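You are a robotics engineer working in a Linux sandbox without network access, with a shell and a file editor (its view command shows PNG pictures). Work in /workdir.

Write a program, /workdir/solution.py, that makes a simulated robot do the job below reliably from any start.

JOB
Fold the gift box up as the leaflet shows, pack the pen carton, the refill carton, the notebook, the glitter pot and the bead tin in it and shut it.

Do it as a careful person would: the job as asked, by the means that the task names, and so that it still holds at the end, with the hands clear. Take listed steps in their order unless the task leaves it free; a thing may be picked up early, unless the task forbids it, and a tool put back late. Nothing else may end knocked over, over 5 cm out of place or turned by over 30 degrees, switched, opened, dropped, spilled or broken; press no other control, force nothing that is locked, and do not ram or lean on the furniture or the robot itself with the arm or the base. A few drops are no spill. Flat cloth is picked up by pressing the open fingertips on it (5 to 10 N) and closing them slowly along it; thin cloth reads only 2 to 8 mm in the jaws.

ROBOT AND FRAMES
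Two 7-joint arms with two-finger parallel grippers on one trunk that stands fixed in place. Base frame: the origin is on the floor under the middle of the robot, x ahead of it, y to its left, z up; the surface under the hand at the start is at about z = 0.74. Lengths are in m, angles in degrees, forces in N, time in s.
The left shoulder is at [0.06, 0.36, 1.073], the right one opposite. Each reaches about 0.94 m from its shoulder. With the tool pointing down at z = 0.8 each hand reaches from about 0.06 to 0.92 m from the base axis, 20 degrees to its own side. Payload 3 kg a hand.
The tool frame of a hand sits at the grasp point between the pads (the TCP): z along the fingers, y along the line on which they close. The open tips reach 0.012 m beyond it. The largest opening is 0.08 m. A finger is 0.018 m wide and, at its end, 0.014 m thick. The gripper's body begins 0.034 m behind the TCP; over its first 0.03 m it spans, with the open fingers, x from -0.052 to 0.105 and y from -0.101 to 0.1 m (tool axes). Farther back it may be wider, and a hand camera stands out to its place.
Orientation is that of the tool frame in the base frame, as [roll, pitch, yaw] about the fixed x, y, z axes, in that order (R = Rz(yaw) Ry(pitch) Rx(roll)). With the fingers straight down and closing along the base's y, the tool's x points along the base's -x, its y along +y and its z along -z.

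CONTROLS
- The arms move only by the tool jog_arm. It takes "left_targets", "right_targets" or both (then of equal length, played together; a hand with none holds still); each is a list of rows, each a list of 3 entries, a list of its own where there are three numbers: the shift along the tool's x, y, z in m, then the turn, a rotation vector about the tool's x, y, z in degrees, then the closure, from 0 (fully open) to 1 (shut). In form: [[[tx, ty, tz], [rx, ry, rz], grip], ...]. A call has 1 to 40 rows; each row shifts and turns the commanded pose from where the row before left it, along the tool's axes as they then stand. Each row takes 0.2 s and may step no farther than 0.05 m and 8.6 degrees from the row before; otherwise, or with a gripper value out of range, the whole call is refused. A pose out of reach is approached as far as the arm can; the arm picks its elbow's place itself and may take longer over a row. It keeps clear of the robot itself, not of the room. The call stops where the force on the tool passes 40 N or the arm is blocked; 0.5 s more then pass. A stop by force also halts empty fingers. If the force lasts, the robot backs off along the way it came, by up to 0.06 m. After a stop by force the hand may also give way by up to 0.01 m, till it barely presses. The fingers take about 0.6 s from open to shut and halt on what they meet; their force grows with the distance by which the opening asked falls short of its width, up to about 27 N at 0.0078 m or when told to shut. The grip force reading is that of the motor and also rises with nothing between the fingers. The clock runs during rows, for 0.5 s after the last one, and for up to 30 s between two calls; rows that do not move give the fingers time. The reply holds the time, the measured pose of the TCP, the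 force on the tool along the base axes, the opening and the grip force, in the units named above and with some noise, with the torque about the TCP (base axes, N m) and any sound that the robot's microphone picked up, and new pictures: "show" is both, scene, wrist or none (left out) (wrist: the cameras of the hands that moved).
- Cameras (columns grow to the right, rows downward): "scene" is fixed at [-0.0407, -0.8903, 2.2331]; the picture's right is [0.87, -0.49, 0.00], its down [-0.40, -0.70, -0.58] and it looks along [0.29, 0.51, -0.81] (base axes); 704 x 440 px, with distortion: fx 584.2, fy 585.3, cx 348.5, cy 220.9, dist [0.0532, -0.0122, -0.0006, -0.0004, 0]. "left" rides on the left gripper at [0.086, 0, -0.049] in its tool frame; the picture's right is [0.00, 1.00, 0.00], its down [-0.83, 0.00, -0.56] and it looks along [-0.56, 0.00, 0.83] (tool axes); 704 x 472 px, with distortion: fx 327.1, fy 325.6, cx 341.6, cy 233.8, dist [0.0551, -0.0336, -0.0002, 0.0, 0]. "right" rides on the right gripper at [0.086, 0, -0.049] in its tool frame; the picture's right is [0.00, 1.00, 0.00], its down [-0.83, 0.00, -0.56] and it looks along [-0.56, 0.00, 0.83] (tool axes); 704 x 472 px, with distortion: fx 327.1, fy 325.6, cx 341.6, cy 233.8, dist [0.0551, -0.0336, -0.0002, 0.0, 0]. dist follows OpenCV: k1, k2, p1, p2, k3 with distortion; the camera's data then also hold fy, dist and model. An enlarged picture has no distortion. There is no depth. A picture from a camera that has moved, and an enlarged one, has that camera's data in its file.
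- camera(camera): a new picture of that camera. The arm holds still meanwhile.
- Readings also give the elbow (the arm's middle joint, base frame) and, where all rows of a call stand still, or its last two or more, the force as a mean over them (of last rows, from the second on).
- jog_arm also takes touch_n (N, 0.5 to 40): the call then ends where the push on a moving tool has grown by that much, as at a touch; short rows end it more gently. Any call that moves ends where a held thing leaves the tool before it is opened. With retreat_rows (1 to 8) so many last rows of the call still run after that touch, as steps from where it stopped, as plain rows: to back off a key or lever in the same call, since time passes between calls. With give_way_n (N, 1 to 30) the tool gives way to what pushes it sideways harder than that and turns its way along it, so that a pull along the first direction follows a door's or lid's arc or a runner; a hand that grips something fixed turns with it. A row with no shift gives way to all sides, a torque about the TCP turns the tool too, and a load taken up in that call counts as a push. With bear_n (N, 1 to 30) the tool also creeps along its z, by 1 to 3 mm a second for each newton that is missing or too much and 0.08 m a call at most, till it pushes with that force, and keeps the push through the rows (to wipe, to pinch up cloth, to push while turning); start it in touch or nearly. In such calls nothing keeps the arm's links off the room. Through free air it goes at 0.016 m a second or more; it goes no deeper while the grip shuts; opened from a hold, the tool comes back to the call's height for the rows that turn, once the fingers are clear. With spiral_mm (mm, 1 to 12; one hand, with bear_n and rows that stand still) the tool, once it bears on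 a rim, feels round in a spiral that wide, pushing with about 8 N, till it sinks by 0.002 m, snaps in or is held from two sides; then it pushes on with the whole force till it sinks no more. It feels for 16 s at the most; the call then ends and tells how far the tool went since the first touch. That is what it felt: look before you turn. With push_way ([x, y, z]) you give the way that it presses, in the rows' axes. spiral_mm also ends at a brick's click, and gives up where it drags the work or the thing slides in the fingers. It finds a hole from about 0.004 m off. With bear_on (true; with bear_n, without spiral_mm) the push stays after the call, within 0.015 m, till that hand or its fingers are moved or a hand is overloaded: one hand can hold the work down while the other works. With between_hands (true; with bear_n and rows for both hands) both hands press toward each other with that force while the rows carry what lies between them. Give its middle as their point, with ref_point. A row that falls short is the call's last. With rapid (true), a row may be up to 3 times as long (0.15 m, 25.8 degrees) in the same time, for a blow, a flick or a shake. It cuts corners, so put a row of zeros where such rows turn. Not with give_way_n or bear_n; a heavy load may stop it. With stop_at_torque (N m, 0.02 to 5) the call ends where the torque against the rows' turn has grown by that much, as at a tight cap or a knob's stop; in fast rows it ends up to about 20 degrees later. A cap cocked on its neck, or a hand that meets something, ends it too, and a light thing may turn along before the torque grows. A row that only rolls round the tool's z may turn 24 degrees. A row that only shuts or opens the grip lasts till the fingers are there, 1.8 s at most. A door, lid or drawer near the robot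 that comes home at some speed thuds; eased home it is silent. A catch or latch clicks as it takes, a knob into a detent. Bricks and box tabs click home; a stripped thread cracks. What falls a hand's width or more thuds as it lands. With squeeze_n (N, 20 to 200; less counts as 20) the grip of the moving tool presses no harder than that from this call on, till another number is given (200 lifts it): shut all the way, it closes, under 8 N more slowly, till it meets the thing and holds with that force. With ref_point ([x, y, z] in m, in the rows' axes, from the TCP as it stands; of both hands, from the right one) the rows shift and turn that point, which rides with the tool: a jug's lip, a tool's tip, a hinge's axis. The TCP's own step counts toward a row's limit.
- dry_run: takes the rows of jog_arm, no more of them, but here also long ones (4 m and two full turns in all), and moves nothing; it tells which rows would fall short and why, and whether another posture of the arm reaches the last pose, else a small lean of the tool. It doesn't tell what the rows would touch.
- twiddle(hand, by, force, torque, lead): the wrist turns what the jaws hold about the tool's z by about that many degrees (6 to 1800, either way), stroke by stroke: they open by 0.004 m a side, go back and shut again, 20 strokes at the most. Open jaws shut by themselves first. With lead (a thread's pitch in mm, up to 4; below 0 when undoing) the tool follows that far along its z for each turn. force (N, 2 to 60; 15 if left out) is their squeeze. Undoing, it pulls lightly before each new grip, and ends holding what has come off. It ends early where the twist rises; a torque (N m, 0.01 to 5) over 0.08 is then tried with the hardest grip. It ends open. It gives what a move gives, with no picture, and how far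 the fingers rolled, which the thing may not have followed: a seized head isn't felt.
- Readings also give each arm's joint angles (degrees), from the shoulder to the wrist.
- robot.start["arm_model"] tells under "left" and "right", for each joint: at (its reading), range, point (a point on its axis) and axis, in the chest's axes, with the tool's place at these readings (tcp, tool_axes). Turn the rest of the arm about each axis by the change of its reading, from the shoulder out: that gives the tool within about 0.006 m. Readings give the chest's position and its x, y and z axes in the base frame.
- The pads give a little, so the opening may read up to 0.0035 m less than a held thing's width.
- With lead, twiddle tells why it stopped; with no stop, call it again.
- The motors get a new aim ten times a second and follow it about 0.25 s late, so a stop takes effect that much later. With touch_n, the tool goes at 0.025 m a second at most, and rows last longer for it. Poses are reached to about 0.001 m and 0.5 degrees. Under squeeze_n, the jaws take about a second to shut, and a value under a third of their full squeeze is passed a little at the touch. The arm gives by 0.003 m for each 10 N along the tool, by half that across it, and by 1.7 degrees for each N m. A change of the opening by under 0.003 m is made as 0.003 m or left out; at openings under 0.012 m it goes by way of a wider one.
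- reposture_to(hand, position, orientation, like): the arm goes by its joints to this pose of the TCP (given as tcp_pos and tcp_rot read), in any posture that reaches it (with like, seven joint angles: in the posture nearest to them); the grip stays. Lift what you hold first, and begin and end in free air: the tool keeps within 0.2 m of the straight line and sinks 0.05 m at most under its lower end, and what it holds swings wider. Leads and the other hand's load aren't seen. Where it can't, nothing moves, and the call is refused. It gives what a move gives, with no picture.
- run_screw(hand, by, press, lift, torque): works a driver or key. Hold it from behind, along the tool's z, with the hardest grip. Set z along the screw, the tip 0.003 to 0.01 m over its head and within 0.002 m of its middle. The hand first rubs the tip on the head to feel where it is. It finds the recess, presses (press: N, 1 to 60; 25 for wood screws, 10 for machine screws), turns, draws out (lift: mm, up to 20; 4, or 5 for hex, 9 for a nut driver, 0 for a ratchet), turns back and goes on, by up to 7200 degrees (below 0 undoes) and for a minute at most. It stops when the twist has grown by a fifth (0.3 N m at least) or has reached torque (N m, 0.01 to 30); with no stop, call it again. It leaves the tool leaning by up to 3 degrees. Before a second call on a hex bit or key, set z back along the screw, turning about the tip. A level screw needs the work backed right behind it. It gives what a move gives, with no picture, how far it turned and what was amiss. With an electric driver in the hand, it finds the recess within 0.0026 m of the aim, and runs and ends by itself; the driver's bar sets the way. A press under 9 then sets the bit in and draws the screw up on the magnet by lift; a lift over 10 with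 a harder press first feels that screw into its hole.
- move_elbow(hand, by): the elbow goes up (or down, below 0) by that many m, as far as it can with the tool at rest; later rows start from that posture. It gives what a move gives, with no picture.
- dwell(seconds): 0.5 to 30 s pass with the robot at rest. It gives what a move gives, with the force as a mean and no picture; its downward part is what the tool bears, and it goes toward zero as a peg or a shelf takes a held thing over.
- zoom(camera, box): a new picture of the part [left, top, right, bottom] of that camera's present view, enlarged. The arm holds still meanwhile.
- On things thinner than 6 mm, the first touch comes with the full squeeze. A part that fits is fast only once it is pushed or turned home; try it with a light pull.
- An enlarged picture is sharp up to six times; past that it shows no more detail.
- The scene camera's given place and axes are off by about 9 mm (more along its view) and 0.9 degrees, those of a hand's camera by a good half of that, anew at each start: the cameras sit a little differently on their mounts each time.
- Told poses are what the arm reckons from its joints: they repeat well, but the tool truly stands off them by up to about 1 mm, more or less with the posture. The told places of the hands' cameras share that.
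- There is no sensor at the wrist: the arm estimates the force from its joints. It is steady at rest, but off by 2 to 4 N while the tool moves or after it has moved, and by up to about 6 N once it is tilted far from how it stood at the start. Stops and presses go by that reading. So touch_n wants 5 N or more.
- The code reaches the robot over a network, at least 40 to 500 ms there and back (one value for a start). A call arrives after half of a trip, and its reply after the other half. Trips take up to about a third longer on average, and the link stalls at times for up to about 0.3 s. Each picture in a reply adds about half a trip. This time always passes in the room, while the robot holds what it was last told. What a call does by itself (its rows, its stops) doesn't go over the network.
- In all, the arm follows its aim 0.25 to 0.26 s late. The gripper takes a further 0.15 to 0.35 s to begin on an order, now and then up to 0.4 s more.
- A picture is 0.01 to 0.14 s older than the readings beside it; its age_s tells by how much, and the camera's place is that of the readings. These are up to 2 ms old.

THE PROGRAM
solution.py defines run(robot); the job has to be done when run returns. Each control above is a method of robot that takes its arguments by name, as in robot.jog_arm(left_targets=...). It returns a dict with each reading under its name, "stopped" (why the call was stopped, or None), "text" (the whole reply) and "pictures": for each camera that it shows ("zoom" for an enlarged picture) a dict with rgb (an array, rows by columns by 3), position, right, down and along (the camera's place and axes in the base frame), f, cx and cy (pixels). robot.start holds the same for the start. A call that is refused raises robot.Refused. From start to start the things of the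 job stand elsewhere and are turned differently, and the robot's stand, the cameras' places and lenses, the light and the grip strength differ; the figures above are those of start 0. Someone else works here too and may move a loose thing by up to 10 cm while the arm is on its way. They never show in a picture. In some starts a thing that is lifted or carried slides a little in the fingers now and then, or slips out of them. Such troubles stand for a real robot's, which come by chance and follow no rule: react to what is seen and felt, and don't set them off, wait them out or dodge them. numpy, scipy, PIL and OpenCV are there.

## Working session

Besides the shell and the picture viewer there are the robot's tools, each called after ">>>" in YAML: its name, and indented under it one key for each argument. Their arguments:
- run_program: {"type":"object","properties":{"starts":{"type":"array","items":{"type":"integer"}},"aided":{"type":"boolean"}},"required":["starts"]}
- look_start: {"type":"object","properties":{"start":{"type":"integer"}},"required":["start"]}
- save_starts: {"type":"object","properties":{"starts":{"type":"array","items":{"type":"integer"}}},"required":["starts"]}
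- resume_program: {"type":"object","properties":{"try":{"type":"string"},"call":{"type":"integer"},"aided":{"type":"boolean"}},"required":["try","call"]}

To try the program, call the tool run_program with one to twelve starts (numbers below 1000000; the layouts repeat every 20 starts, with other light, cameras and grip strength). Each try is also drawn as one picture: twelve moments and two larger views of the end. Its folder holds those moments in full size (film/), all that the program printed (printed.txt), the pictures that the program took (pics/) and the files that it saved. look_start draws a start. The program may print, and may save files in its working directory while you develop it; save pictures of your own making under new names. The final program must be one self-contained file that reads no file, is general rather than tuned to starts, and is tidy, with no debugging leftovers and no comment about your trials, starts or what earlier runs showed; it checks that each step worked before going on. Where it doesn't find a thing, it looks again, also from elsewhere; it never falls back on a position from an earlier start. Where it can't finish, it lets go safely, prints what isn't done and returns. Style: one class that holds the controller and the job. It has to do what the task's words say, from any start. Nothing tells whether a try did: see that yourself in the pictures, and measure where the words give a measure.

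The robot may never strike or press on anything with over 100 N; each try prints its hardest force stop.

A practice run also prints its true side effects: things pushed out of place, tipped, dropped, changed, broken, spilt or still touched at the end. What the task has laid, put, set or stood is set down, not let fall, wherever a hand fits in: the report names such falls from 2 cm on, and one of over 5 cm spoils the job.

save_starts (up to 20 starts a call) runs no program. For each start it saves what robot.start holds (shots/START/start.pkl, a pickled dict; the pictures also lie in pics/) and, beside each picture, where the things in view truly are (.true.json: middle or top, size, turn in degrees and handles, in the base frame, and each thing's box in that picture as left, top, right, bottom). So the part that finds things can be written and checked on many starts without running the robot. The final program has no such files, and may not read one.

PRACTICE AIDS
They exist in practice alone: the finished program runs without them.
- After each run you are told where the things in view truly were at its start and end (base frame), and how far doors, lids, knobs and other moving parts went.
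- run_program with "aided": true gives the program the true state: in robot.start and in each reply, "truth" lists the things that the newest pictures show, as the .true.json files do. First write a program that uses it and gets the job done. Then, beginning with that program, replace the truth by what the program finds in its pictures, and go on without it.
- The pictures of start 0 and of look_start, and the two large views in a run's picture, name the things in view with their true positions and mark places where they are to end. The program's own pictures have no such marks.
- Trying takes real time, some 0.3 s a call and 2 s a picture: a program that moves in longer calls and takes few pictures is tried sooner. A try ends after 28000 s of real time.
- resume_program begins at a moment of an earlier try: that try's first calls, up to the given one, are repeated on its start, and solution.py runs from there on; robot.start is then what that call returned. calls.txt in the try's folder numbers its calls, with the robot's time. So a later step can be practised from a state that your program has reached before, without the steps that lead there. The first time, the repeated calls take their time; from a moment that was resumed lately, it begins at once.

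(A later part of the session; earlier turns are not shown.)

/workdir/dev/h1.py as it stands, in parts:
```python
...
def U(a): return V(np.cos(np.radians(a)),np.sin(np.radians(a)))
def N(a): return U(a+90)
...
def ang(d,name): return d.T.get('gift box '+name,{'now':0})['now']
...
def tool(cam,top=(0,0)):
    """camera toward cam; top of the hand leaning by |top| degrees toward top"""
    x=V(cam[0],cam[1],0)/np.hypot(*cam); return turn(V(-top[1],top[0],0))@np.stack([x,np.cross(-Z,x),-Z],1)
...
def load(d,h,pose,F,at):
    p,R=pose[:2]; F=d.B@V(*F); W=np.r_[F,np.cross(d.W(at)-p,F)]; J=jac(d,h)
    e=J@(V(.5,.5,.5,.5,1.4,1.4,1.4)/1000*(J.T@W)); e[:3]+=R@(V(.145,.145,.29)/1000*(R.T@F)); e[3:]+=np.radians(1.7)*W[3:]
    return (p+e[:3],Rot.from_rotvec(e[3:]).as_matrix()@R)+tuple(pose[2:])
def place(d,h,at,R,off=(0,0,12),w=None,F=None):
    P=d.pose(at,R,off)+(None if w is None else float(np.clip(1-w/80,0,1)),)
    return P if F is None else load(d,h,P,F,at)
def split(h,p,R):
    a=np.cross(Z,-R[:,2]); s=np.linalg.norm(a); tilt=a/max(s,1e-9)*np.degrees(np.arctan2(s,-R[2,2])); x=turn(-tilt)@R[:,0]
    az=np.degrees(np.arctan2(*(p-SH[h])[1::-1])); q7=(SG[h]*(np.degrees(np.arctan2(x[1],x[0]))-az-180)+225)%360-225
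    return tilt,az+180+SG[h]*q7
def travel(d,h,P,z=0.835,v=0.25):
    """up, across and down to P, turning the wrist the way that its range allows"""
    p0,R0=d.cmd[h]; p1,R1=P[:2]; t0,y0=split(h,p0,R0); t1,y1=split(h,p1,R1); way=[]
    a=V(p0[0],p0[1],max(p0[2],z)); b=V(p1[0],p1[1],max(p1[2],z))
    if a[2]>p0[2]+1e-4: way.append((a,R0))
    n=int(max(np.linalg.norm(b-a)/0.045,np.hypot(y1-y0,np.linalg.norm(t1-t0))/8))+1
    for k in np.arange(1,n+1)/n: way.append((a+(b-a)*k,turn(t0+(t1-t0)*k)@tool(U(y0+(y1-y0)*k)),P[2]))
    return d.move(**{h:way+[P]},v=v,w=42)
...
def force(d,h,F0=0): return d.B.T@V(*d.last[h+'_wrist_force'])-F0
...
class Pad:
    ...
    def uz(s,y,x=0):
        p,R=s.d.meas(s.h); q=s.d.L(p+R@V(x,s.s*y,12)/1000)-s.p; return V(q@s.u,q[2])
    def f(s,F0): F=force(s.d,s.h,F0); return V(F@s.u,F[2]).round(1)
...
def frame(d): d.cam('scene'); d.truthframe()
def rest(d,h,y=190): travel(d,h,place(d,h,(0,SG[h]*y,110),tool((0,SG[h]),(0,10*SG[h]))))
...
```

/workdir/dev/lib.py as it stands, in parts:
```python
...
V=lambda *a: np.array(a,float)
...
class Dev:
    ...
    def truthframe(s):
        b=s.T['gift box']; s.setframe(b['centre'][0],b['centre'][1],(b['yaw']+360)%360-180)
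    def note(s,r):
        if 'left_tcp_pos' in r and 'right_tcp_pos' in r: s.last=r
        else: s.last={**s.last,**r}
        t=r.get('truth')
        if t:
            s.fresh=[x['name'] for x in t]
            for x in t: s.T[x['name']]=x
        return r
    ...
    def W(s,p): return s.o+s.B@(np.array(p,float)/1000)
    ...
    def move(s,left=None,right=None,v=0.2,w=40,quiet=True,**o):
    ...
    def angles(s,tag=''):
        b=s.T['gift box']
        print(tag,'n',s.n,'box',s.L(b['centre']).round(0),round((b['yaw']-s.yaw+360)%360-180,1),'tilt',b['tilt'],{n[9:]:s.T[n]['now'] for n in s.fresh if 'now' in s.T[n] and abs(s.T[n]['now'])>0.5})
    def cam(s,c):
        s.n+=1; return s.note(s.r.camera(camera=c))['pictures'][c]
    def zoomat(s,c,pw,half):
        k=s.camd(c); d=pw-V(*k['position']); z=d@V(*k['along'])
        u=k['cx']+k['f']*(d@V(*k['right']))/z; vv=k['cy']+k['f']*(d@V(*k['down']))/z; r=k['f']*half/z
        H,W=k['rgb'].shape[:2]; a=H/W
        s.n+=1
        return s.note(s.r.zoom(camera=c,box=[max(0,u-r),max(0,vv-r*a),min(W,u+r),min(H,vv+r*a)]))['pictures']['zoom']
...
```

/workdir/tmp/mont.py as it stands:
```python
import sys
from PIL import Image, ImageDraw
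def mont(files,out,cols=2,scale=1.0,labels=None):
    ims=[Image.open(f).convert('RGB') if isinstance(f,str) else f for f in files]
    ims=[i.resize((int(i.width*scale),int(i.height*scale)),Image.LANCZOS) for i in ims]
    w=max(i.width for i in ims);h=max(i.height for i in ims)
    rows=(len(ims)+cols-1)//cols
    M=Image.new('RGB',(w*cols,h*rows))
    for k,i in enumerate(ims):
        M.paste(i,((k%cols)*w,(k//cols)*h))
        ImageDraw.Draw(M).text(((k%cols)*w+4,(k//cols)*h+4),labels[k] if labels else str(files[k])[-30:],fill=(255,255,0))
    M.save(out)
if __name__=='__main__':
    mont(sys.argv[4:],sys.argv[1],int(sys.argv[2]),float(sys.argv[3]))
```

```bash
cd /workdir; cat > dev/h2.py <<'EOF'
FW=('front wall','wall top','inner wall','right side','left side','right front ear','left front ear')
def fw(d): return [ang(d,n) if 'gift box '+n in d.fresh else None for n in FW]
def snd(r): return [l for l in r['text'].split('\n') if not l.startswith(('left_','right_','chest','time_s','truth','pictures')) and ('sound' in l or 'click' in l or 'hear' in l)]
def chain(t1,rho,r,n=-1.45):
    """point on the outer face of the inner wall, r from its crease"""
    return V(0,1.45)+48.2*U(t1)+6.5*U(t1+rho*0.55)+r*U(t1+rho)+n*N(t1+rho)
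def roll(d,h,cam,th0,dbg=True):
    A=Pad(d,h,(0,96.5),(0,1),cam); w=48; F0=0
    C=lambda uz,F=None:A(uz,F,w=w,y=-(w/2+14))
    def mv(way,tag,**o):
        r=d.move(**{h:way},show='wrist' if dbg else 'none',**o)
        print(' |',tag,fw(d),A.uz(0).round(1),A.f(F0),d.last[h+'_width'],snd(r))
        if r['stopped']: raise Quit
    E=chain(th0,0,45.3); travel(d,h,C((E[0]+9,E[1]-12)),z=0.80); F0=force(d,h)
    up=[C(chain(t,(t-th0)/5,45.3)+V(3,-12)) for t in np.arange(th0,56,6)]+[C(chain(*q),(-2,0)) for q in((62,14,32),(70,14,31),(78,14,30),(85,14,30))]
    mv(up,'up',v=0.08); d.note(d.r.dwell(seconds=4)); d.n+=1
    mv([C(chain(t,4,32)) for t in(75,65,55,47)]+[C((85,80))],'free',v=0.08)
    t0=ang(d,'front wall')
    T=lambda uz,lean,F=None:A(uz,F,w=w,y=-(w/2+7),lean=lean)
    mv([T((85,100),20),T(chain(t0,2.6,53,0),28)],'over',v=0.08)
    mv([T(chain(t0,2.6,45.3,0),28),T(chain(t0+2,8,45.3,0),28,-9*U(55))],'on',v=0.02)
    mv([T(chain(t,r,45.3,0),l,-f*U(90-a)) for t,r,l,f,a in((t0+4,13,28,9,34),(60,20,27,8,33),(65,30,23,7,26),(70,40,19,6,20))],'c',v=0.04)
    mv([T(chain(t,r,45.3),l,-f*U(90-a)) for t,r,l,f,a in((75,50,14,5,14),(80,60,9,5,9),(84,70,4,5,5),(86,80,0,5,2))],'d',v=0.04)
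    B=lambda u,z,w,F=None:A((u,z),F,w=w,y=-w/2)
    mv([B(-38,55,w,(0,-6)),B(-37,49,w,(0,-6)),B(-35.5,43,w,(0,-6))],'e',v=0.04)
    w=40; mv([B(-35,42,48,(0,-6))[:2]+(1-w/80,),B(-34.5,41,44,(0,-6))[:2]+(1-w/80,),B(-34,40,w,(0,-6)),B(-33,32,w,(0,-5))],'f',v=0.04)
    M=lambda u,z,w,F=None:A((u,z),F,w=w,y=0)
    mv([M(-10,26,32),M(-7,18,24)],'g',v=0.04)
    mv([M(-4,14,16)]*3,'h')
    mv([M(-3.25,14,4)]*4,'i')
    mv([M(-3.25,14,30)]*3,'j')
    mv([M(-3.25,70,30)],'k')
EOF
cat dev/h1.py dev/h2.py - <<'EOF' | sh dev/mk.sh
def main(robot):
    d=Dev(robot,(0.526,-0.112,-19)); frame(d)
    roll(d,'left',(-1,0),19.5)
    rest(d,'left'); d.move(right=[place(d,'right',(0,-74,70),tool((0,-1)))],v=0.05); rest(d,'right'); d.cam('left'); d.angles()
EOF
```

```text
(no output)
```

>>> resume_program:
  try: "060_start8"
  call: 117
  aided: true

```text
start 8: the program ran to its end; ended at 257 s after 20 calls; force stops 0; side effects: none; picture: runs/061_start8/film.png
truly, at the start (base frame, m): gift box middle [0.529, -0.111, 0.741], turned 164.0 degrees; pen carton middle [0.477, 0.421, 0.768], turned -24.0 degrees; gift box inside top [0.529, -0.113, 0.743], turned 164.0 degrees; refill carton middle [0.446, 0.372, 0.766], turned -22.0 degrees; notebook middle [0.376, 0.3, 0.766], turned -18.0 degrees; glitter pot middle [0.472, 0.288, 0.767], turned -22.0 degrees; bead tin middle [0.443, 0.219, 0.767], turned -22.0 degrees; order board middle [0.437, 0.324, 0.749], turned -22.0 degrees; gift box front wall middle [0.563, 0.005, 0.741], turned to -0.0 degrees (shut 90.0, open 0.0); gift box wall top middle [0.571, 0.031, 0.741], turned to -0.0 degrees (shut 90.0, open 0.0); gift box inner wall middle [0.579, 0.057, 0.741], turned to 0.0 degrees (shut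 90.0, open 0.0); gift box left front ear middle [0.675, -0.026, 0.741], turned to -0.0 degrees (shut 90.0, open 0.0); gift box right front ear middle [0.453, 0.039, 0.741], turned to -0.0 degrees (shut 90.0, open 0.0); gift box leaflet middle [0.829, -0.057, 0.873], turned -102.0 degrees; gift box left side middle [0.64, -0.144, 0.741], turned to 0.0 degrees (shut 90.0, open 0.0); gift box right side middle [0.418, -0.078, 0.741], turned to 0.0 degrees (shut 90.0, open 0.0)
truly, at the end (base frame, m): gift box middle [0.523, -0.114, 0.741], turned 161.0 degrees; pen carton middle [0.477, 0.421, 0.768], turned -24.0 degrees; gift box inside top [0.523, -0.115, 0.743], turned 161.0 degrees; refill carton middle [0.446, 0.372, 0.766], turned -22.0 degrees; notebook middle [0.376, 0.3, 0.766], turned -18.0 degrees; glitter pot middle [0.472, 0.288, 0.767], turned -22.0 degrees; bead tin middle [0.443, 0.219, 0.767], turned -22.0 degrees; gift box wall top middle [0.564, 0.006, 0.782], turned to 52.9 degrees (shut 90.0, open 0.0); gift box inner wall middle [0.558, -0.011, 0.8], turned to 36.5 degrees (shut 90.0, open 0.0); gift box lid middle [0.447, -0.337, 0.742], turned to -0.1 degrees (shut 90.0, open 0.0); gift box back wall middle [0.484, -0.228, 0.742], turned to 0.1 degrees (shut 90.0, open 0.0); gift box front wall middle [0.559, -0.007, 0.76], turned to 49.8 degrees (shut 90.0, open 0.0); gift box right back ear middle [0.428, -0.185, 0.767], turned to 79.5 degrees (shut 90.0, open 0.0); gift box left back ear middle [0.555, -0.228, 0.768], turned to 78.9 degrees (shut 90.0, open 0.0); gift box left front ear middle [0.615, -0.043, 0.768], turned to 83.1 degrees (shut 90.0, open 0.0); gift box right front ear middle [0.493, -0.002, 0.768], turned to 83.4 degrees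 (shut 90.0, open 0.0)
truly, parts that move: gift box front wall turns from 90 (shut) to 0 (open) degrees: -0 at the start, -0 to 89.4 on the way, 49.8 at the end; gift box wall top turns from 90 (shut) to 0 (open) degrees: -0 at the start, -0 to 97.2 on the way, 52.9 at the end; gift box inner wall turns from 90 (shut) to 0 (open) degrees: 0 at the start, 0 to 67.1 on the way, 36.5 at the end; gift box left front ear turns from 90 (shut) to 0 (open) degrees: -0 at the start, -11.3 to 154.4 on the way, 83.1 at the end; gift box right front ear turns from 90 (shut) to 0 (open) degrees: -0 at the start, -12.1 to 154.5 on the way, 83.4 at the end; gift box left side turns from 90 (shut) to 0 (open) degrees: 0 at the start, 0 to 92 on the way, 85.1 at the end; gift box right side turns from 90 (shut) to 0 (open) degrees: 0 at the start, 0 to 91 on the way, 85.5 at the end; gift box lid turns from 90 (shut) to 0 (open) degrees: -0.1 at the start, -0.1 to -0 on the way, -0.1 at the end
 | up [86.3, 6.6, 5.7, 81.3, None, 88.8, 88.8] [37.7 86.2] [0.4 1.8] 0.0477 []
 | free [47.2, 1.4, 1.4, 81.3, 81.1, None, 79.8] [123.3  80.4] [-0.3  1.1] 0.048 []
 | over [47.1, 1.4, 1.4, 81.3, 81.1, None, 79.8] [99.  67.8] [-1.8  1.6] 0.048 []
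 | on [51.3, 1.8, 1.6, 81.0, 80.9, None, 80.1] [87.6 66.3] [2.5 7.1] 0.0477 []
 | c [76.5, 14.6, 13.9, 80.4, None, 86.6, 86.5] [29.2 88. ] [1.3 9.4] 0.0484 []
 | d [84.8, 64.5, 14.5, 82.7, None, 94.1, 94.4] [-13.9  66.9] [-1.7  4.3] 0.0482 []
 | e [81.6, 87.5, 24.7, 90.0, None, 89.9, 89.1] [-13.   42.7] [-5.1  5.9] 0.0489 []
 | f [86.5, 87.4, 42.6, 90.0, None, 89.4, 89.4] [-12.6  31.2] [-0.6  5.1] 0.04 []
 | g [89.4, 97.2, 59.9, 90.0, None, 89.6, 89.6] [-8.1 20.1] [-4.4  4.6] 0.0246 []
 | h [88.7, 96.4, 62.8, 90.0, None, 89.5, 89.5] [-8.5 18.6] [-9.5  9.5] 0.0213 []
 | i [88.7, 93.2, 67.1, 90.0, None, 89.5, 89.5] [-8.2 18.7] [-8.1 10. ] 0.0203 []
 | j [88.0, 87.6, 63.8, 90.0, None, 89.5, 89.5] [-9.  20.4] [-5.   2.3] 0.0304 []
 | k [50.2, 53.0, 36.6, 90.0, None, 87.2, 83.2] [-3.3 69.9] [-1.2  1. ] 0.0298 []
 n 20 box [-3. -2.  1.] 0.0 tilt 0 {'wall top': 52.9, 'inner wall': 36.5, 'front wall': 49.8, 'right back ear': 79.5, 'left back ear': 78.9, 'left front ear': 83.1, 'right front ear': 83.4}
```

```bash
cd /workdir; ls runs/061_start8/pics | grep png | tr '\n' ' '; python tmp/mont.py tmp/m.png 2 0.95 $(ls runs/061_start8/pics/*left.png | sed -n '7p;9p;11p;13p'); python - <<'EOF'
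import json
for t in json.load(open('/workdir/shots/8/pics/000_scene.true.json'))['things']:
    print(t)
EOF
```

```text
149_left.png 150_scene.png 152_left.png 154_left.png 156_left.png 157_left.png 158_left.png 159_left.png 160_left.png 161_left.png 162_left.png 164_left.png 165_left.png 166_left.png 167_left.png 172_left.png {'name': 'gift box', 'centre': [0.529, -0.111, 0.741], 'size': [0.183, 0.193, 0.003], 'yaw': 164.0, 'tilt': 0, 'foot_top_z': [0.74, 0.743], 'box': [306, 182, 417, 265]}
{'name': 'pen carton', 'centre': [0.477, 0.421, 0.768], 'size': [0.148, 0.024, 0.02], 'yaw': -24.0, 'tilt': 0, 'foot_top_z': [0.758, 0.778], 'box': [198, 89, 257, 105]}
{'name': 'gift box inside', 'top': [0.529, -0.113, 0.743], 'size': [0.156, 0.156], 'yaw': 164.0}
{'name': 'refill carton', 'centre': [0.446, 0.372, 0.766], 'size': [0.118, 0.022, 0.017], 'yaw': -22.0, 'tilt': 0, 'foot_top_z': [0.758, 0.775], 'box': [201, 102, 250, 119]}
{'name': 'notebook', 'centre': [0.376, 0.3, 0.766], 'size': [0.054, 0.076, 0.017], 'yaw': -18.0, 'tilt': 0, 'foot_top_z': [0.758, 0.775], 'box': [198, 121, 225, 150]}
{'name': 'glitter pot', 'centre': [0.472, 0.288, 0.767], 'size': [0.035, 0.035, 0.019], 'yaw': -22.0, 'tilt': 0, 'foot_top_z': [0.758, 0.777], 'box': [241, 116, 257, 132]}
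{'name': 'bead tin', 'centre': [0.443, 0.219, 0.767], 'size': [0.041, 0.041, 0.019], 'yaw': -22.0, 'tilt': 0, 'foot_top_z': [0.758, 0.777], 'box': [243, 135, 261, 152]}
{'name': 'order board', 'centre': [0.437, 0.324, 0.749], 'size': [0.19, 0.28, 0.018], 'yaw': -22.0, 'tilt': 0, 'foot_top_z': [0.74, 0.758], 'box': [192, 88, 275, 172]}
{'name': 'gift box front wall', 'centre': [0.563, 0.005, 0.741], 'moves': 'turns', 'axis': [0.96, -0.28, 0.0], 'pivot': [0.556, -0.019, 0.741], 'now': -0.0, 'shut_open': [90.0, 0.0], 'box': [301, 168, 383, 199]}
{'name': 'gift box wall top', 'centre': [0.571, 0.031, 0.741], 'moves': 'turns', 'axis': [0.96, -0.28, 0.0], 'pivot': [0.57, 0.028, 0.741], 'now': -0.0, 'shut_open': [90.0, 0.0], 'box': [302, 167, 375, 184]}
{'name': 'gift box inner wall', 'centre': [0.579, 0.057, 0.741], 'handles': [[0.583, 0.072, 0.741]], 'moves': 'turns', 'axis': [0.96, -0.28, 0.0], 'pivot': [0.572, 0.034, 0.741], 'now': 0.0, 'shut_open': [90.0, 0.0], 'box': [298, 155, 375, 182]}
{'name': 'gift box left front ear', 'centre': [0.675, -0.026, 0.741], 'handles': [[0.672, -0.002, 0.741]], 'moves': 'turns', 'axis': [0.96, -0.28, 0.0], 'pivot': [0.667, -0.055, 0.741], 'now': -0.0, 'shut_open': [90.0, 0.0], 'box': [376, 163, 403, 182]}
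{'name': 'gift box right front ear', 'centre': [0.453, 0.039, 0.741], 'handles': [[0.463, 0.06, 0.741]], 'moves': 'turns', 'axis': [0.96, -0.28, 0.0], 'pivot': [0.444, 0.011, 0.741], 'now': -0.0, 'shut_open': [90.0, 0.0], 'box': [283, 182, 306, 204]}
{'name': 'gift box leaflet', 'centre': [0.829, -0.057, 0.873], 'size': [0.42, 0.193, 0.265], 'yaw': -102.0, 'tilt': 0, 'foot_top_z': [0.74, 1.005], 'box': [375, 4, 559, 227]}
{'name': 'gift box left side', 'centre': [0.64, -0.144, 0.741], 'moves': 'turns', 'axis': [-0.28, -0.96, 0.0], 'pivot': [0.617, -0.137, 0.741], 'now': 0.0, 'shut_open': [90.0, 0.0], 'box': [384, 178, 438, 243]}
{'name': 'gift box right side', 'centre': [0.418, -0.078, 0.741], 'moves': 'turns', 'axis': [0.28, 0.96, 0.0], 'pivot': [0.441, -0.085, 0.741], 'now': 0.0, 'shut_open': [90.0, 0.0], 'box': [286, 199, 331, 271]}
```

View /workdir/tmp/m.png

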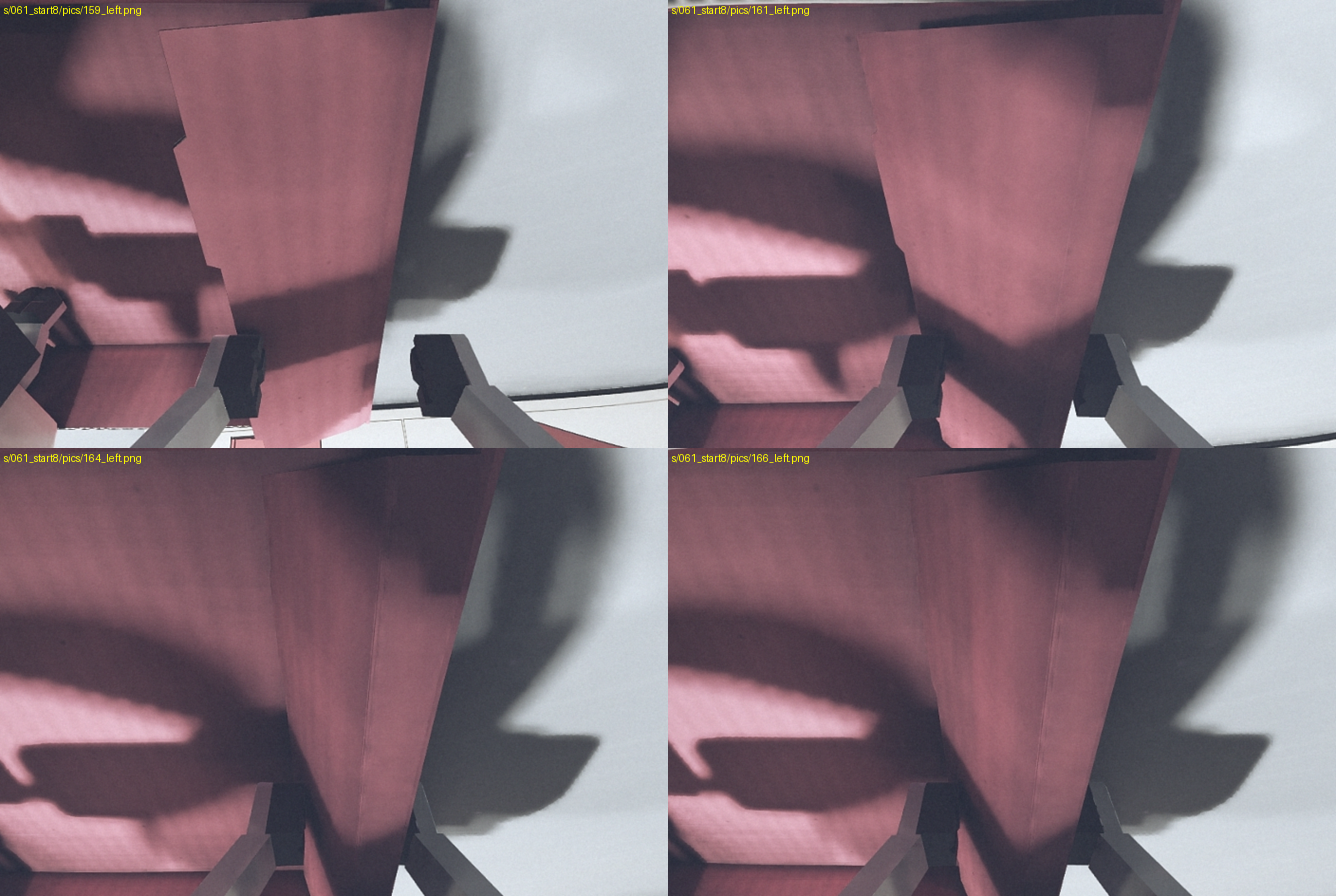

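```bash
cd /workdir; cat dev/h1.py dev/h2.py - <<'EOF' | sh dev/mk.sh
def main(robot):
    d=Dev(robot,(0.526,-0.112,-19)); h='left'; d.cam('left'); d.truthframe(); A=Pad(d,h,(0,96.5),(0,1),(-1,0)); F0=0
    M=lambda u,z,w,F=None:A((u,z),F,w=w,y=0)
    def mv(way,tag,**o):
        r=d.move(**{h:way},show='wrist',**o)
        print(' |',tag,fw(d)[:3],A.uz(0).round(1),A.f(F0),d.last[h+'_width'],d.last[h+'_finger_force'],snd(r))
    d.zoomat('left',d.W((-50,76,3)),0.025); d.zoomat('left',d.W((-80,85,20)),0.04)
    for z in(19,21,23,25,27): mv([M(-8,z,0)]*2,z,v=0.02)
    d.zoomat('left',d.W((-50,76,3)),0.025)
    print(d.last['text'][-600:])
EOF
```

```text
(no output)
```

>>> resume_program:
  try: "061_start8"
  call: 131
  aided: true

```text
start 8: the program ran to its end; ended at 251 s after 9 calls; force stops 0; side effects: gift box is still touched; gift box front is still touched; gift box inner is still touched; gift box right side is still touched; picture: runs/062_start8/film.png
truly, at the start (base frame, m): gift box middle [0.529, -0.111, 0.741], turned 164.0 degrees; pen carton middle [0.477, 0.421, 0.768], turned -24.0 degrees; gift box inside top [0.529, -0.113, 0.743], turned 164.0 degrees; refill carton middle [0.446, 0.372, 0.766], turned -22.0 degrees; notebook middle [0.376, 0.3, 0.766], turned -18.0 degrees; glitter pot middle [0.472, 0.288, 0.767], turned -22.0 degrees; bead tin middle [0.443, 0.219, 0.767], turned -22.0 degrees; order board middle [0.437, 0.324, 0.749], turned -22.0 degrees; gift box front wall middle [0.563, 0.005, 0.741], turned to -0.0 degrees (shut 90.0, open 0.0); gift box wall top middle [0.571, 0.031, 0.741], turned to -0.0 degrees (shut 90.0, open 0.0); gift box inner wall middle [0.579, 0.057, 0.741], turned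 to 0.0 degrees (shut 90.0, open 0.0); gift box left front ear middle [0.675, -0.026, 0.741], turned to -0.0 degrees (shut 90.0, open 0.0); gift box right front ear middle [0.453, 0.039, 0.741], turned to -0.0 degrees (shut 90.0, open 0.0); gift box leaflet middle [0.829, -0.057, 0.873], turned -102.0 degrees; gift box left side middle [0.64, -0.144, 0.741], turned to 0.0 degrees (shut 90.0, open 0.0); gift box right side middle [0.418, -0.078, 0.741], turned to 0.0 degrees (shut 90.0, open 0.0)
truly, at the end (base frame, m): gift box middle [0.525, -0.112, 0.741], turned 162.0 degrees; gift box inside top [0.525, -0.113, 0.743], turned 162.0 degrees; refill carton middle [0.446, 0.372, 0.766], turned -22.0 degrees; glitter pot middle [0.472, 0.288, 0.767], turned -22.0 degrees; bead tin middle [0.443, 0.219, 0.767], turned -22.0 degrees; gift box inner wall middle [0.553, -0.029, 0.768], turned to 102.3 degrees (shut 90.0, open 0.0); gift box front wall middle [0.556, -0.02, 0.766], turned to 90.0 degrees (shut 90.0, open 0.0); gift box wall top middle [0.555, -0.023, 0.791], turned to 70.6 degrees (shut 90.0, open 0.0); gift box back wall middle [0.487, -0.226, 0.742], turned to 0.5 degrees (shut 90.0, open 0.0); gift box right front ear middle [0.495, -0.003, 0.766], turned to 89.6 degrees (shut 90.0, open 0.0); gift box right back ear middle [0.433, -0.184, 0.765], turned to 79.5 degrees (shut 90.0, open 0.0); gift box left back ear middle [0.557, -0.226, 0.766], turned to 78.9 degrees (shut 90.0, open 0.0); gift box right side middle [0.438, -0.083, 0.766], turned to 90.0 degrees (shut 90.0, open 0.0); gift box left side middle [0.613, -0.141, 0.766], turned to 88.3 degrees (shut 90.0, open 0.0); gift box lid middle [0.451, -0.336, 0.742], turned to -0.5 degrees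 (shut 90.0, open 0.0); gift box right lid wing middle [0.349, -0.306, 0.742], turned to 0.0 degrees (shut 90.0, open 0.0)
truly, parts that move: gift box front wall turns from 90 (shut) to 0 (open) degrees: -0 at the start, -0 to 90 on the way, 90 at the end; gift box wall top turns from 90 (shut) to 0 (open) degrees: -0 at the start, -0 to 97.2 on the way, 70.6 at the end; gift box inner wall turns from 90 (shut) to 0 (open) degrees: 0 at the start, 0 to 102.3 on the way, 102.3 at the end; gift box left front ear turns from 90 (shut) to 0 (open) degrees: -0 at the start, -0 to 94.4 on the way, 89.5 at the end; gift box right front ear turns from 90 (shut) to 0 (open) degrees: -0 at the start, -0 to 94.1 on the way, 89.6 at the end; gift box left side turns from 90 (shut) to 0 (open) degrees: 0 at the start, 0 to 90.1 on the way, 88.3 at the end; gift box right side turns from 90 (shut) to 0 (open) degrees: 0 at the start, 0 to 90 on the way, 90 at the end; gift box back wall turns from 90 (shut) to 0 (open) degrees: 0.3 at the start, 0.3 to 0.5 on the way, 0.5 at the end
 | 19 [88.7, 92.4, 68.3] [-7.9 18.8] [-9.1  6.1] 0.0202 20.4 []
 | 21 [88.8, 91.9, 69.0] [-7.7 18.8] [-8.8  4.6] 0.0202 19.5 []
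 | 23 [88.6, 88.0, 74.9] [-6.7 19.2] [-7.5 -1.4] 0.019 17.4 []
 | 25 [89.8, 73.3, 96.8] [-4.8 20.6] [-4.7  2.2] 0.0141 21.8 []
 | 27 [90.0, 71.0, 101.3] [-4.3 20.7] [-3.1 -1.8] 0.0132 15.7 []
3.70 times; it has an f, cx and cy of its own
```

```bash
cd /workdir; python tmp/mont.py tmp/m.png 2 0.9 $(ls runs/062_start8/pics/*zoom.png) $(ls runs/062_start8/pics/*left.png | tail -1); cat dev/h1.py dev/h2.py - <<'EOF' | sh dev/mk.sh
def main(robot):
    d=Dev(robot,(0.525,-0.112,-18.5)); h='left'; d.cam('left'); d.truthframe(); A=Pad(d,h,(0,96.5),(0,1),(-1,0)); F0=0
    M=lambda u,z,w,F=None:A((u,z),F,w=w,y=0)
    def mv(way,tag,**o):
        r=d.move(**{h:way},show='wrist',**o)
        print(' |',tag,fw(d)[:3],A.uz(0).round(1),A.f(F0),d.last[h+'_width'],d.last[h+'_finger_force'],snd(r))
    for u,z in((-4,24),(-3,24),(-3,26),(-3,28),(-3,22)): mv([M(u,z,0)]*2,z,v=0.02)
    mv([M(-3,21,24)]*3,'open'); mv([M(-3,12,24)]*2,'down'); mv([M(-3,12,0)]*4,'low')
    d.zoomat('left',d.W((-50,86,3)),0.025)
    mv([M(-3,12,30)]*3,'open'); mv([M(-3,70,30)]*3,'up')
EOF
```

```text
(no output)
```

View /workdir/tmp/m.png

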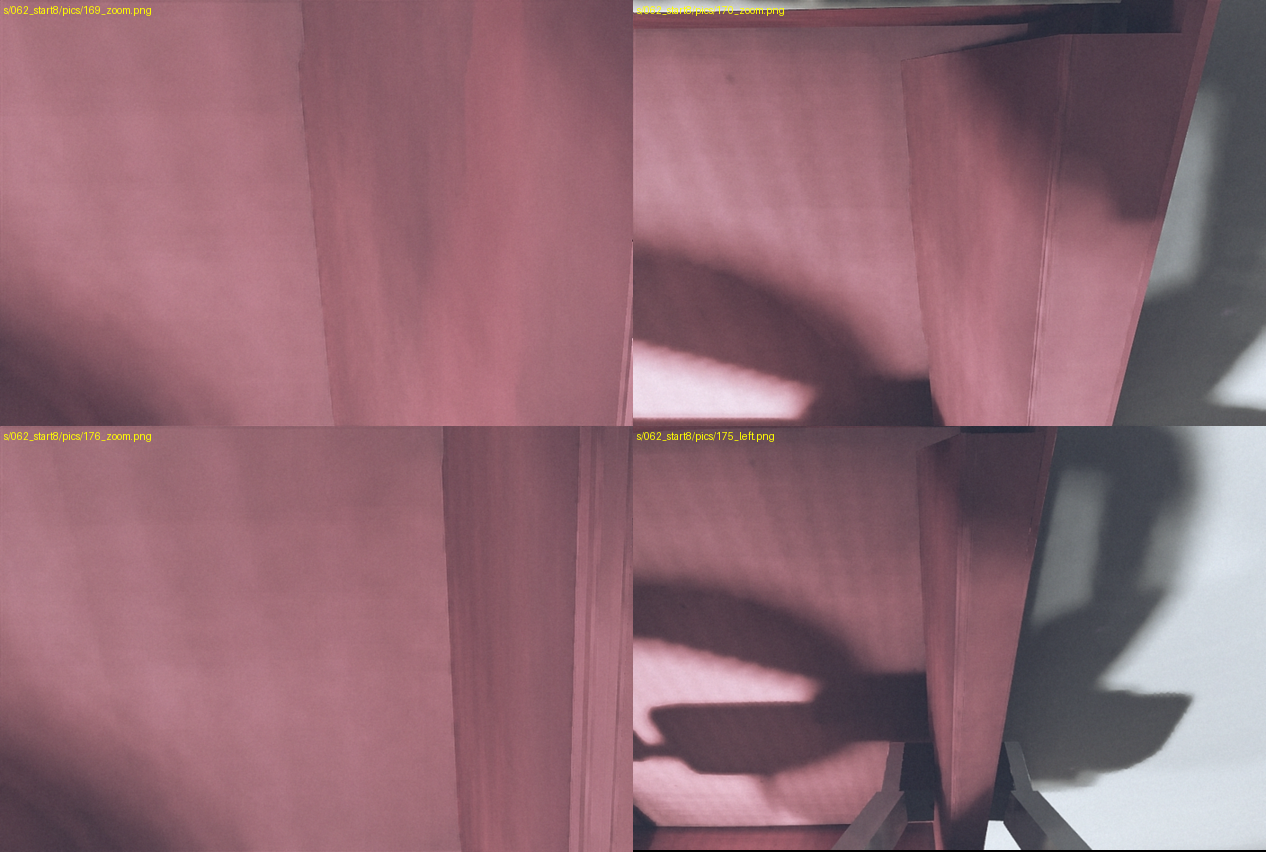

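>>> resume_program:
  try: "062_start8"
  call: 140
  aided: true

```text
start 8: the program ran to its end; ended at 266 s after 12 calls; force stops 0; side effects: gift box is still touched; gift box right side is still touched; picture: runs/063_start8/film.png
truly, at the start (base frame, m): gift box middle [0.529, -0.111, 0.741], turned 164.0 degrees; pen carton middle [0.477, 0.421, 0.768], turned -24.0 degrees; gift box inside top [0.529, -0.113, 0.743], turned 164.0 degrees; refill carton middle [0.446, 0.372, 0.766], turned -22.0 degrees; notebook middle [0.376, 0.3, 0.766], turned -18.0 degrees; glitter pot middle [0.472, 0.288, 0.767], turned -22.0 degrees; bead tin middle [0.443, 0.219, 0.767], turned -22.0 degrees; order board middle [0.437, 0.324, 0.749], turned -22.0 degrees; gift box front wall middle [0.563, 0.005, 0.741], turned to -0.0 degrees (shut 90.0, open 0.0); gift box wall top middle [0.571, 0.031, 0.741], turned to -0.0 degrees (shut 90.0, open 0.0); gift box inner wall middle [0.579, 0.057, 0.741], turned to 0.0 degrees (shut 90.0, open 0.0); gift box left front ear middle [0.675, -0.026, 0.741], turned to -0.0 degrees (shut 90.0, open 0.0); gift box right front ear middle [0.453, 0.039, 0.741], turned to -0.0 degrees (shut 90.0, open 0.0); gift box leaflet middle [0.829, -0.057, 0.873], turned -102.0 degrees; gift box left side middle [0.64, -0.144, 0.741], turned to 0.0 degrees (shut 90.0, open 0.0); gift box right side middle [0.418, -0.078, 0.741], turned to 0.0 degrees (shut 90.0, open 0.0)
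truly, at the end (base frame, m): gift box middle [0.524, -0.111, 0.741], turned 162.0 degrees; gift box inside top [0.524, -0.112, 0.743], turned 162.0 degrees; refill carton middle [0.446, 0.372, 0.766], turned -22.0 degrees; glitter pot middle [0.472, 0.288, 0.767], turned -22.0 degrees; bead tin middle [0.443, 0.219, 0.767], turned -22.0 degrees; gift box inner wall middle [0.555, -0.014, 0.791], turned to 64.2 degrees (shut 90.0, open 0.0); gift box back wall middle [0.487, -0.226, 0.742], turned to 0.4 degrees (shut 90.0, open 0.0); gift box wall top middle [0.563, 0.009, 0.783], turned to 51.5 degrees (shut 90.0, open 0.0); gift box front wall middle [0.558, -0.005, 0.761], turned to 51.8 degrees (shut 90.0, open 0.0); gift box right back ear middle [0.432, -0.184, 0.765], turned to 79.5 degrees (shut 90.0, open 0.0); gift box left back ear middle [0.558, -0.225, 0.767], turned to 78.9 degrees (shut 90.0, open 0.0); gift box right front ear middle [0.494, -0.002, 0.766], turned to 87.2 degrees (shut 90.0, open 0.0); gift box right side middle [0.437, -0.083, 0.766], turned to 89.8 degrees (shut 90.0, open 0.0); gift box left side middle [0.613, -0.139, 0.766], turned to 86.0 degrees (shut 90.0, open 0.0); gift box lid middle [0.452, -0.336, 0.742], turned to -0.4 degrees (shut 90.0, open 0.0); gift box right lid wing middle [0.35, -0.306, 0.742], turned to 0.0 degrees (shut 90.0, open 0.0)
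truly, parts that move: gift box front wall turns from 90 (shut) to 0 (open) degrees: -0 at the start, -0 to 90 on the way, 51.8 at the end; gift box wall top turns from 90 (shut) to 0 (open) degrees: -0 at the start, -0 to 93.2 on the way, 51.5 at the end; gift box inner wall turns from 90 (shut) to 0 (open) degrees: 0 at the start, 0 to 110.6 on the way, 64.2 at the end; gift box left front ear turns from 90 (shut) to 0 (open) degrees: -0 at the start, -0 to -0 on the way, -0 at the end; gift box right front ear turns from 90 (shut) to 0 (open) degrees: -0 at the start, -0 to 89.6 on the way, 87.2 at the end; gift box left side turns from 90 (shut) to 0 (open) degrees: 0 at the start, 0 to 89.9 on the way, 86 at the end; gift box right side turns from 90 (shut) to 0 (open) degrees: 0 at the start, 0 to 90 on the way, 89.8 at the end; gift box back wall turns from 90 (shut) to 0 (open) degrees: 0.4 at the start, 0.4 to 1.6 on the way, 0.4 at the end
 | 24 [90.0, 70.2, 109.8] [-2.6 22.9] [-1.3 -4.9] 0.0092 16.2 []
 | 24 [90.0, 70.3, 109.8] [-2.6 22.8] [-1.3 -4.7] 0.0092 16.7 []
 | 26 [90.0, 70.2, 109.9] [-2.7 23.9] [-1.8 -6.4] 0.0092 16.7 []
 | 28 [90.0, 70.0, 110.1] [-2.7 25.5] [-3.6 -7.3] 0.0092 16.3 []
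 | 22 [89.9, 71.0, 109.1] [-2.3 21.5] [ 0.  -3.7] 0.0092 16.4 []
 | open [89.7, 69.8, 108.2] [-2.3 21.8] [ 0.6 -0.4] 0.0242 0.1 []
 | down [89.7, 69.7, 108.2] [-2. 13.] [0.8 0.6] 0.0242 0.1 []
 | low [90.0, 69.5, 110.6] [-2.  13.5] [-3.4  0. ] 0.0091 21.9 []
 | open [88.5, 67.2, 97.2] [-2.6 12.9] [-2.8  1.6] 0.0305 0.9 []
 | up [51.8, 51.5, 64.2] [-1.8 71.6] [ 0.3 -0.5] 0.0301 0.1 []
```

```bash
cd /workdir; cat dev/h1.py dev/h2.py - <<'EOF' | sh dev/mk.sh
def main(robot):
    d=Dev(robot,(0.524,-0.111,-18.2)); h='left'; d.grip[h]=1.; d.cam('left'); d.truthframe(); A=Pad(d,h,(0,96.5),(0,1),(-1,0)); F0=0
    M=lambda u,z,w,F=None:A((u,z),F,w=w,y=0)
    def mv(way,tag,**o):
        r=d.move(**{h:way},show='wrist',**o)
        print(' |',tag,fw(d)[:3],A.uz(0).round(1),A.f(F0),d.last[h+'_width'],d.last[h+'_finger_force'],snd(r))
    for u,z in((-3,18),(-3,14),(-3,10),(-3,6),(-3,2),(-3,-2)): mv([M(u,z,0)]*2,z,v=0.02)
    mv([M(-3,6,0)]+[M(-3,6,30)]*3,'open'); mv([M(-3,70,30)]*3,'up')
    print(d.last['text'][-300:])
EOF
```

```text
(no output)
```

>>> resume_program:
  try: "063_start8"
  call: 146
  aided: true

```text
start 8: the program ran to its end; ended at 269 s after 9 calls; force stops 0; side effects: gift box is still touched; gift box right side is still touched; picture: runs/064_start8/film.png
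truly, at the start (base frame, m): gift box middle [0.529, -0.111, 0.741], turned 164.0 degrees; pen carton middle [0.477, 0.421, 0.768], turned -24.0 degrees; gift box inside top [0.529, -0.113, 0.743], turned 164.0 degrees; refill carton middle [0.446, 0.372, 0.766], turned -22.0 degrees; notebook middle [0.376, 0.3, 0.766], turned -18.0 degrees; glitter pot middle [0.472, 0.288, 0.767], turned -22.0 degrees; bead tin middle [0.443, 0.219, 0.767], turned -22.0 degrees; order board middle [0.437, 0.324, 0.749], turned -22.0 degrees; gift box front wall middle [0.563, 0.005, 0.741], turned to -0.0 degrees (shut 90.0, open 0.0); gift box wall top middle [0.571, 0.031, 0.741], turned to -0.0 degrees (shut 90.0, open 0.0); gift box inner wall middle [0.579, 0.057, 0.741], turned to 0.0 degrees (shut 90.0, open 0.0); gift box left front ear middle [0.675, -0.026, 0.741], turned to -0.0 degrees (shut 90.0, open 0.0); gift box right front ear middle [0.453, 0.039, 0.741], turned to -0.0 degrees (shut 90.0, open 0.0); gift box leaflet middle [0.829, -0.057, 0.873], turned -102.0 degrees; gift box left side middle [0.64, -0.144, 0.741], turned to 0.0 degrees (shut 90.0, open 0.0); gift box right side middle [0.418, -0.078, 0.741], turned to 0.0 degrees (shut 90.0, open 0.0)
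truly, at the end (base frame, m): gift box middle [0.524, -0.111, 0.741], turned 162.0 degrees; gift box inside top [0.524, -0.112, 0.743], turned 162.0 degrees; refill carton middle [0.446, 0.372, 0.766], turned -22.0 degrees; glitter pot middle [0.472, 0.288, 0.767], turned -22.0 degrees; bead tin middle [0.443, 0.219, 0.767], turned -22.0 degrees; gift box wall top middle [0.553, -0.022, 0.79], turned to 81.0 degrees (shut 90.0, open 0.0); gift box back wall middle [0.487, -0.226, 0.742], turned to 0.3 degrees (shut 90.0, open 0.0); gift box inner wall middle [0.552, -0.025, 0.767], turned to 98.0 degrees (shut 90.0, open 0.0); gift box front wall middle [0.554, -0.019, 0.766], turned to 89.5 degrees (shut 90.0, open 0.0); gift box right back ear middle [0.432, -0.184, 0.765], turned to 79.5 degrees (shut 90.0, open 0.0); gift box left back ear middle [0.556, -0.225, 0.766], turned to 78.9 degrees (shut 90.0, open 0.0); gift box right front ear middle [0.493, -0.003, 0.766], turned to 89.6 degrees (shut 90.0, open 0.0); gift box right side middle [0.437, -0.083, 0.766], turned to 89.9 degrees (shut 90.0, open 0.0); gift box left side middle [0.612, -0.139, 0.766], turned to 88.9 degrees (shut 90.0, open 0.0); gift box lid middle [0.452, -0.336, 0.742], turned to -0.3 degrees (shut 90.0, open 0.0); gift box right lid wing middle [0.35, -0.306, 0.742], turned to 0.0 degrees (shut 90.0, open 0.0)
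truly, parts that move: gift box front wall turns from 90 (shut) to 0 (open) degrees: -0 at the start, -0 to 90 on the way, 89.5 at the end; gift box wall top turns from 90 (shut) to 0 (open) degrees: -0 at the start, -0 to 81.5 on the way, 81 at the end; gift box inner wall turns from 90 (shut) to 0 (open) degrees: 0 at the start, 0 to 110.1 on the way, 98 at the end; gift box left front ear turns from 90 (shut) to 0 (open) degrees: -0 at the start, -0 to -0 on the way, -0 at the end; gift box right front ear turns from 90 (shut) to 0 (open) degrees: -0 at the start, -0 to 89.6 on the way, 89.6 at the end; gift box left side turns from 90 (shut) to 0 (open) degrees: 0 at the start, 0 to 88.9 on the way, 88.9 at the end; gift box right side turns from 90 (shut) to 0 (open) degrees: 0 at the start, 0 to 90 on the way, 89.9 at the end; gift box back wall turns from 90 (shut) to 0 (open) degrees: 0.5 at the start, 0.3 to 1.6 on the way, 0.3 at the end
 | 18 [89.9, 71.2, 108.9] [-2.9 20.8] [-2.5  0.4] 0.0092 16.3 []
 | 14 [89.9, 71.2, 108.9] [-2.9 20.8] [-0.9  9.5] 0.0092 16.5 []
 | 10 [89.7, 77.3, 103.0] [-2.8 20.1] [-0.2 16.8] 0.0094 17.1 []
 | 6 [89.7, 81.1, 99.3] [-2.8 18.2] [-0.2 20. ] 0.0094 17.5 ['heard: click, click']
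 | 2 [89.7, 81.1, 99.3] [-2.8 14. ] [ 0.9 21.5] 0.0094 16.4 []
 | -2 [89.8, 81.5, 99.0] [-2.9 10.6] [ 1.3 21.3] 0.0092 16.6 []
 | open [89.5, 81.0, 98.0] [-3.  7.] [-0.   0.3] 0.0302 0.1 []
 | up [89.5, 81.0, 98.0] [-2.9 71.3] [0.3 0.6] 0.0302 0.0 []
nger_force: 0.1
right_joint angles: [13.5, 27.5, 6.4, 139.3, -12.2, 13.8, -40.6]
right_elbow: [0.27, -0.3001, 1.3161]
left joints allow a turn about the tool's z of: [260.0, -130.0]
chest position: [-0.0006, 0.0001, 1.073]
chest axes: [[1.0, 0.0, 0.0006], [0.0, 1.0, -0.0002], [-0.0006, 0.0002, 1.0]]
```

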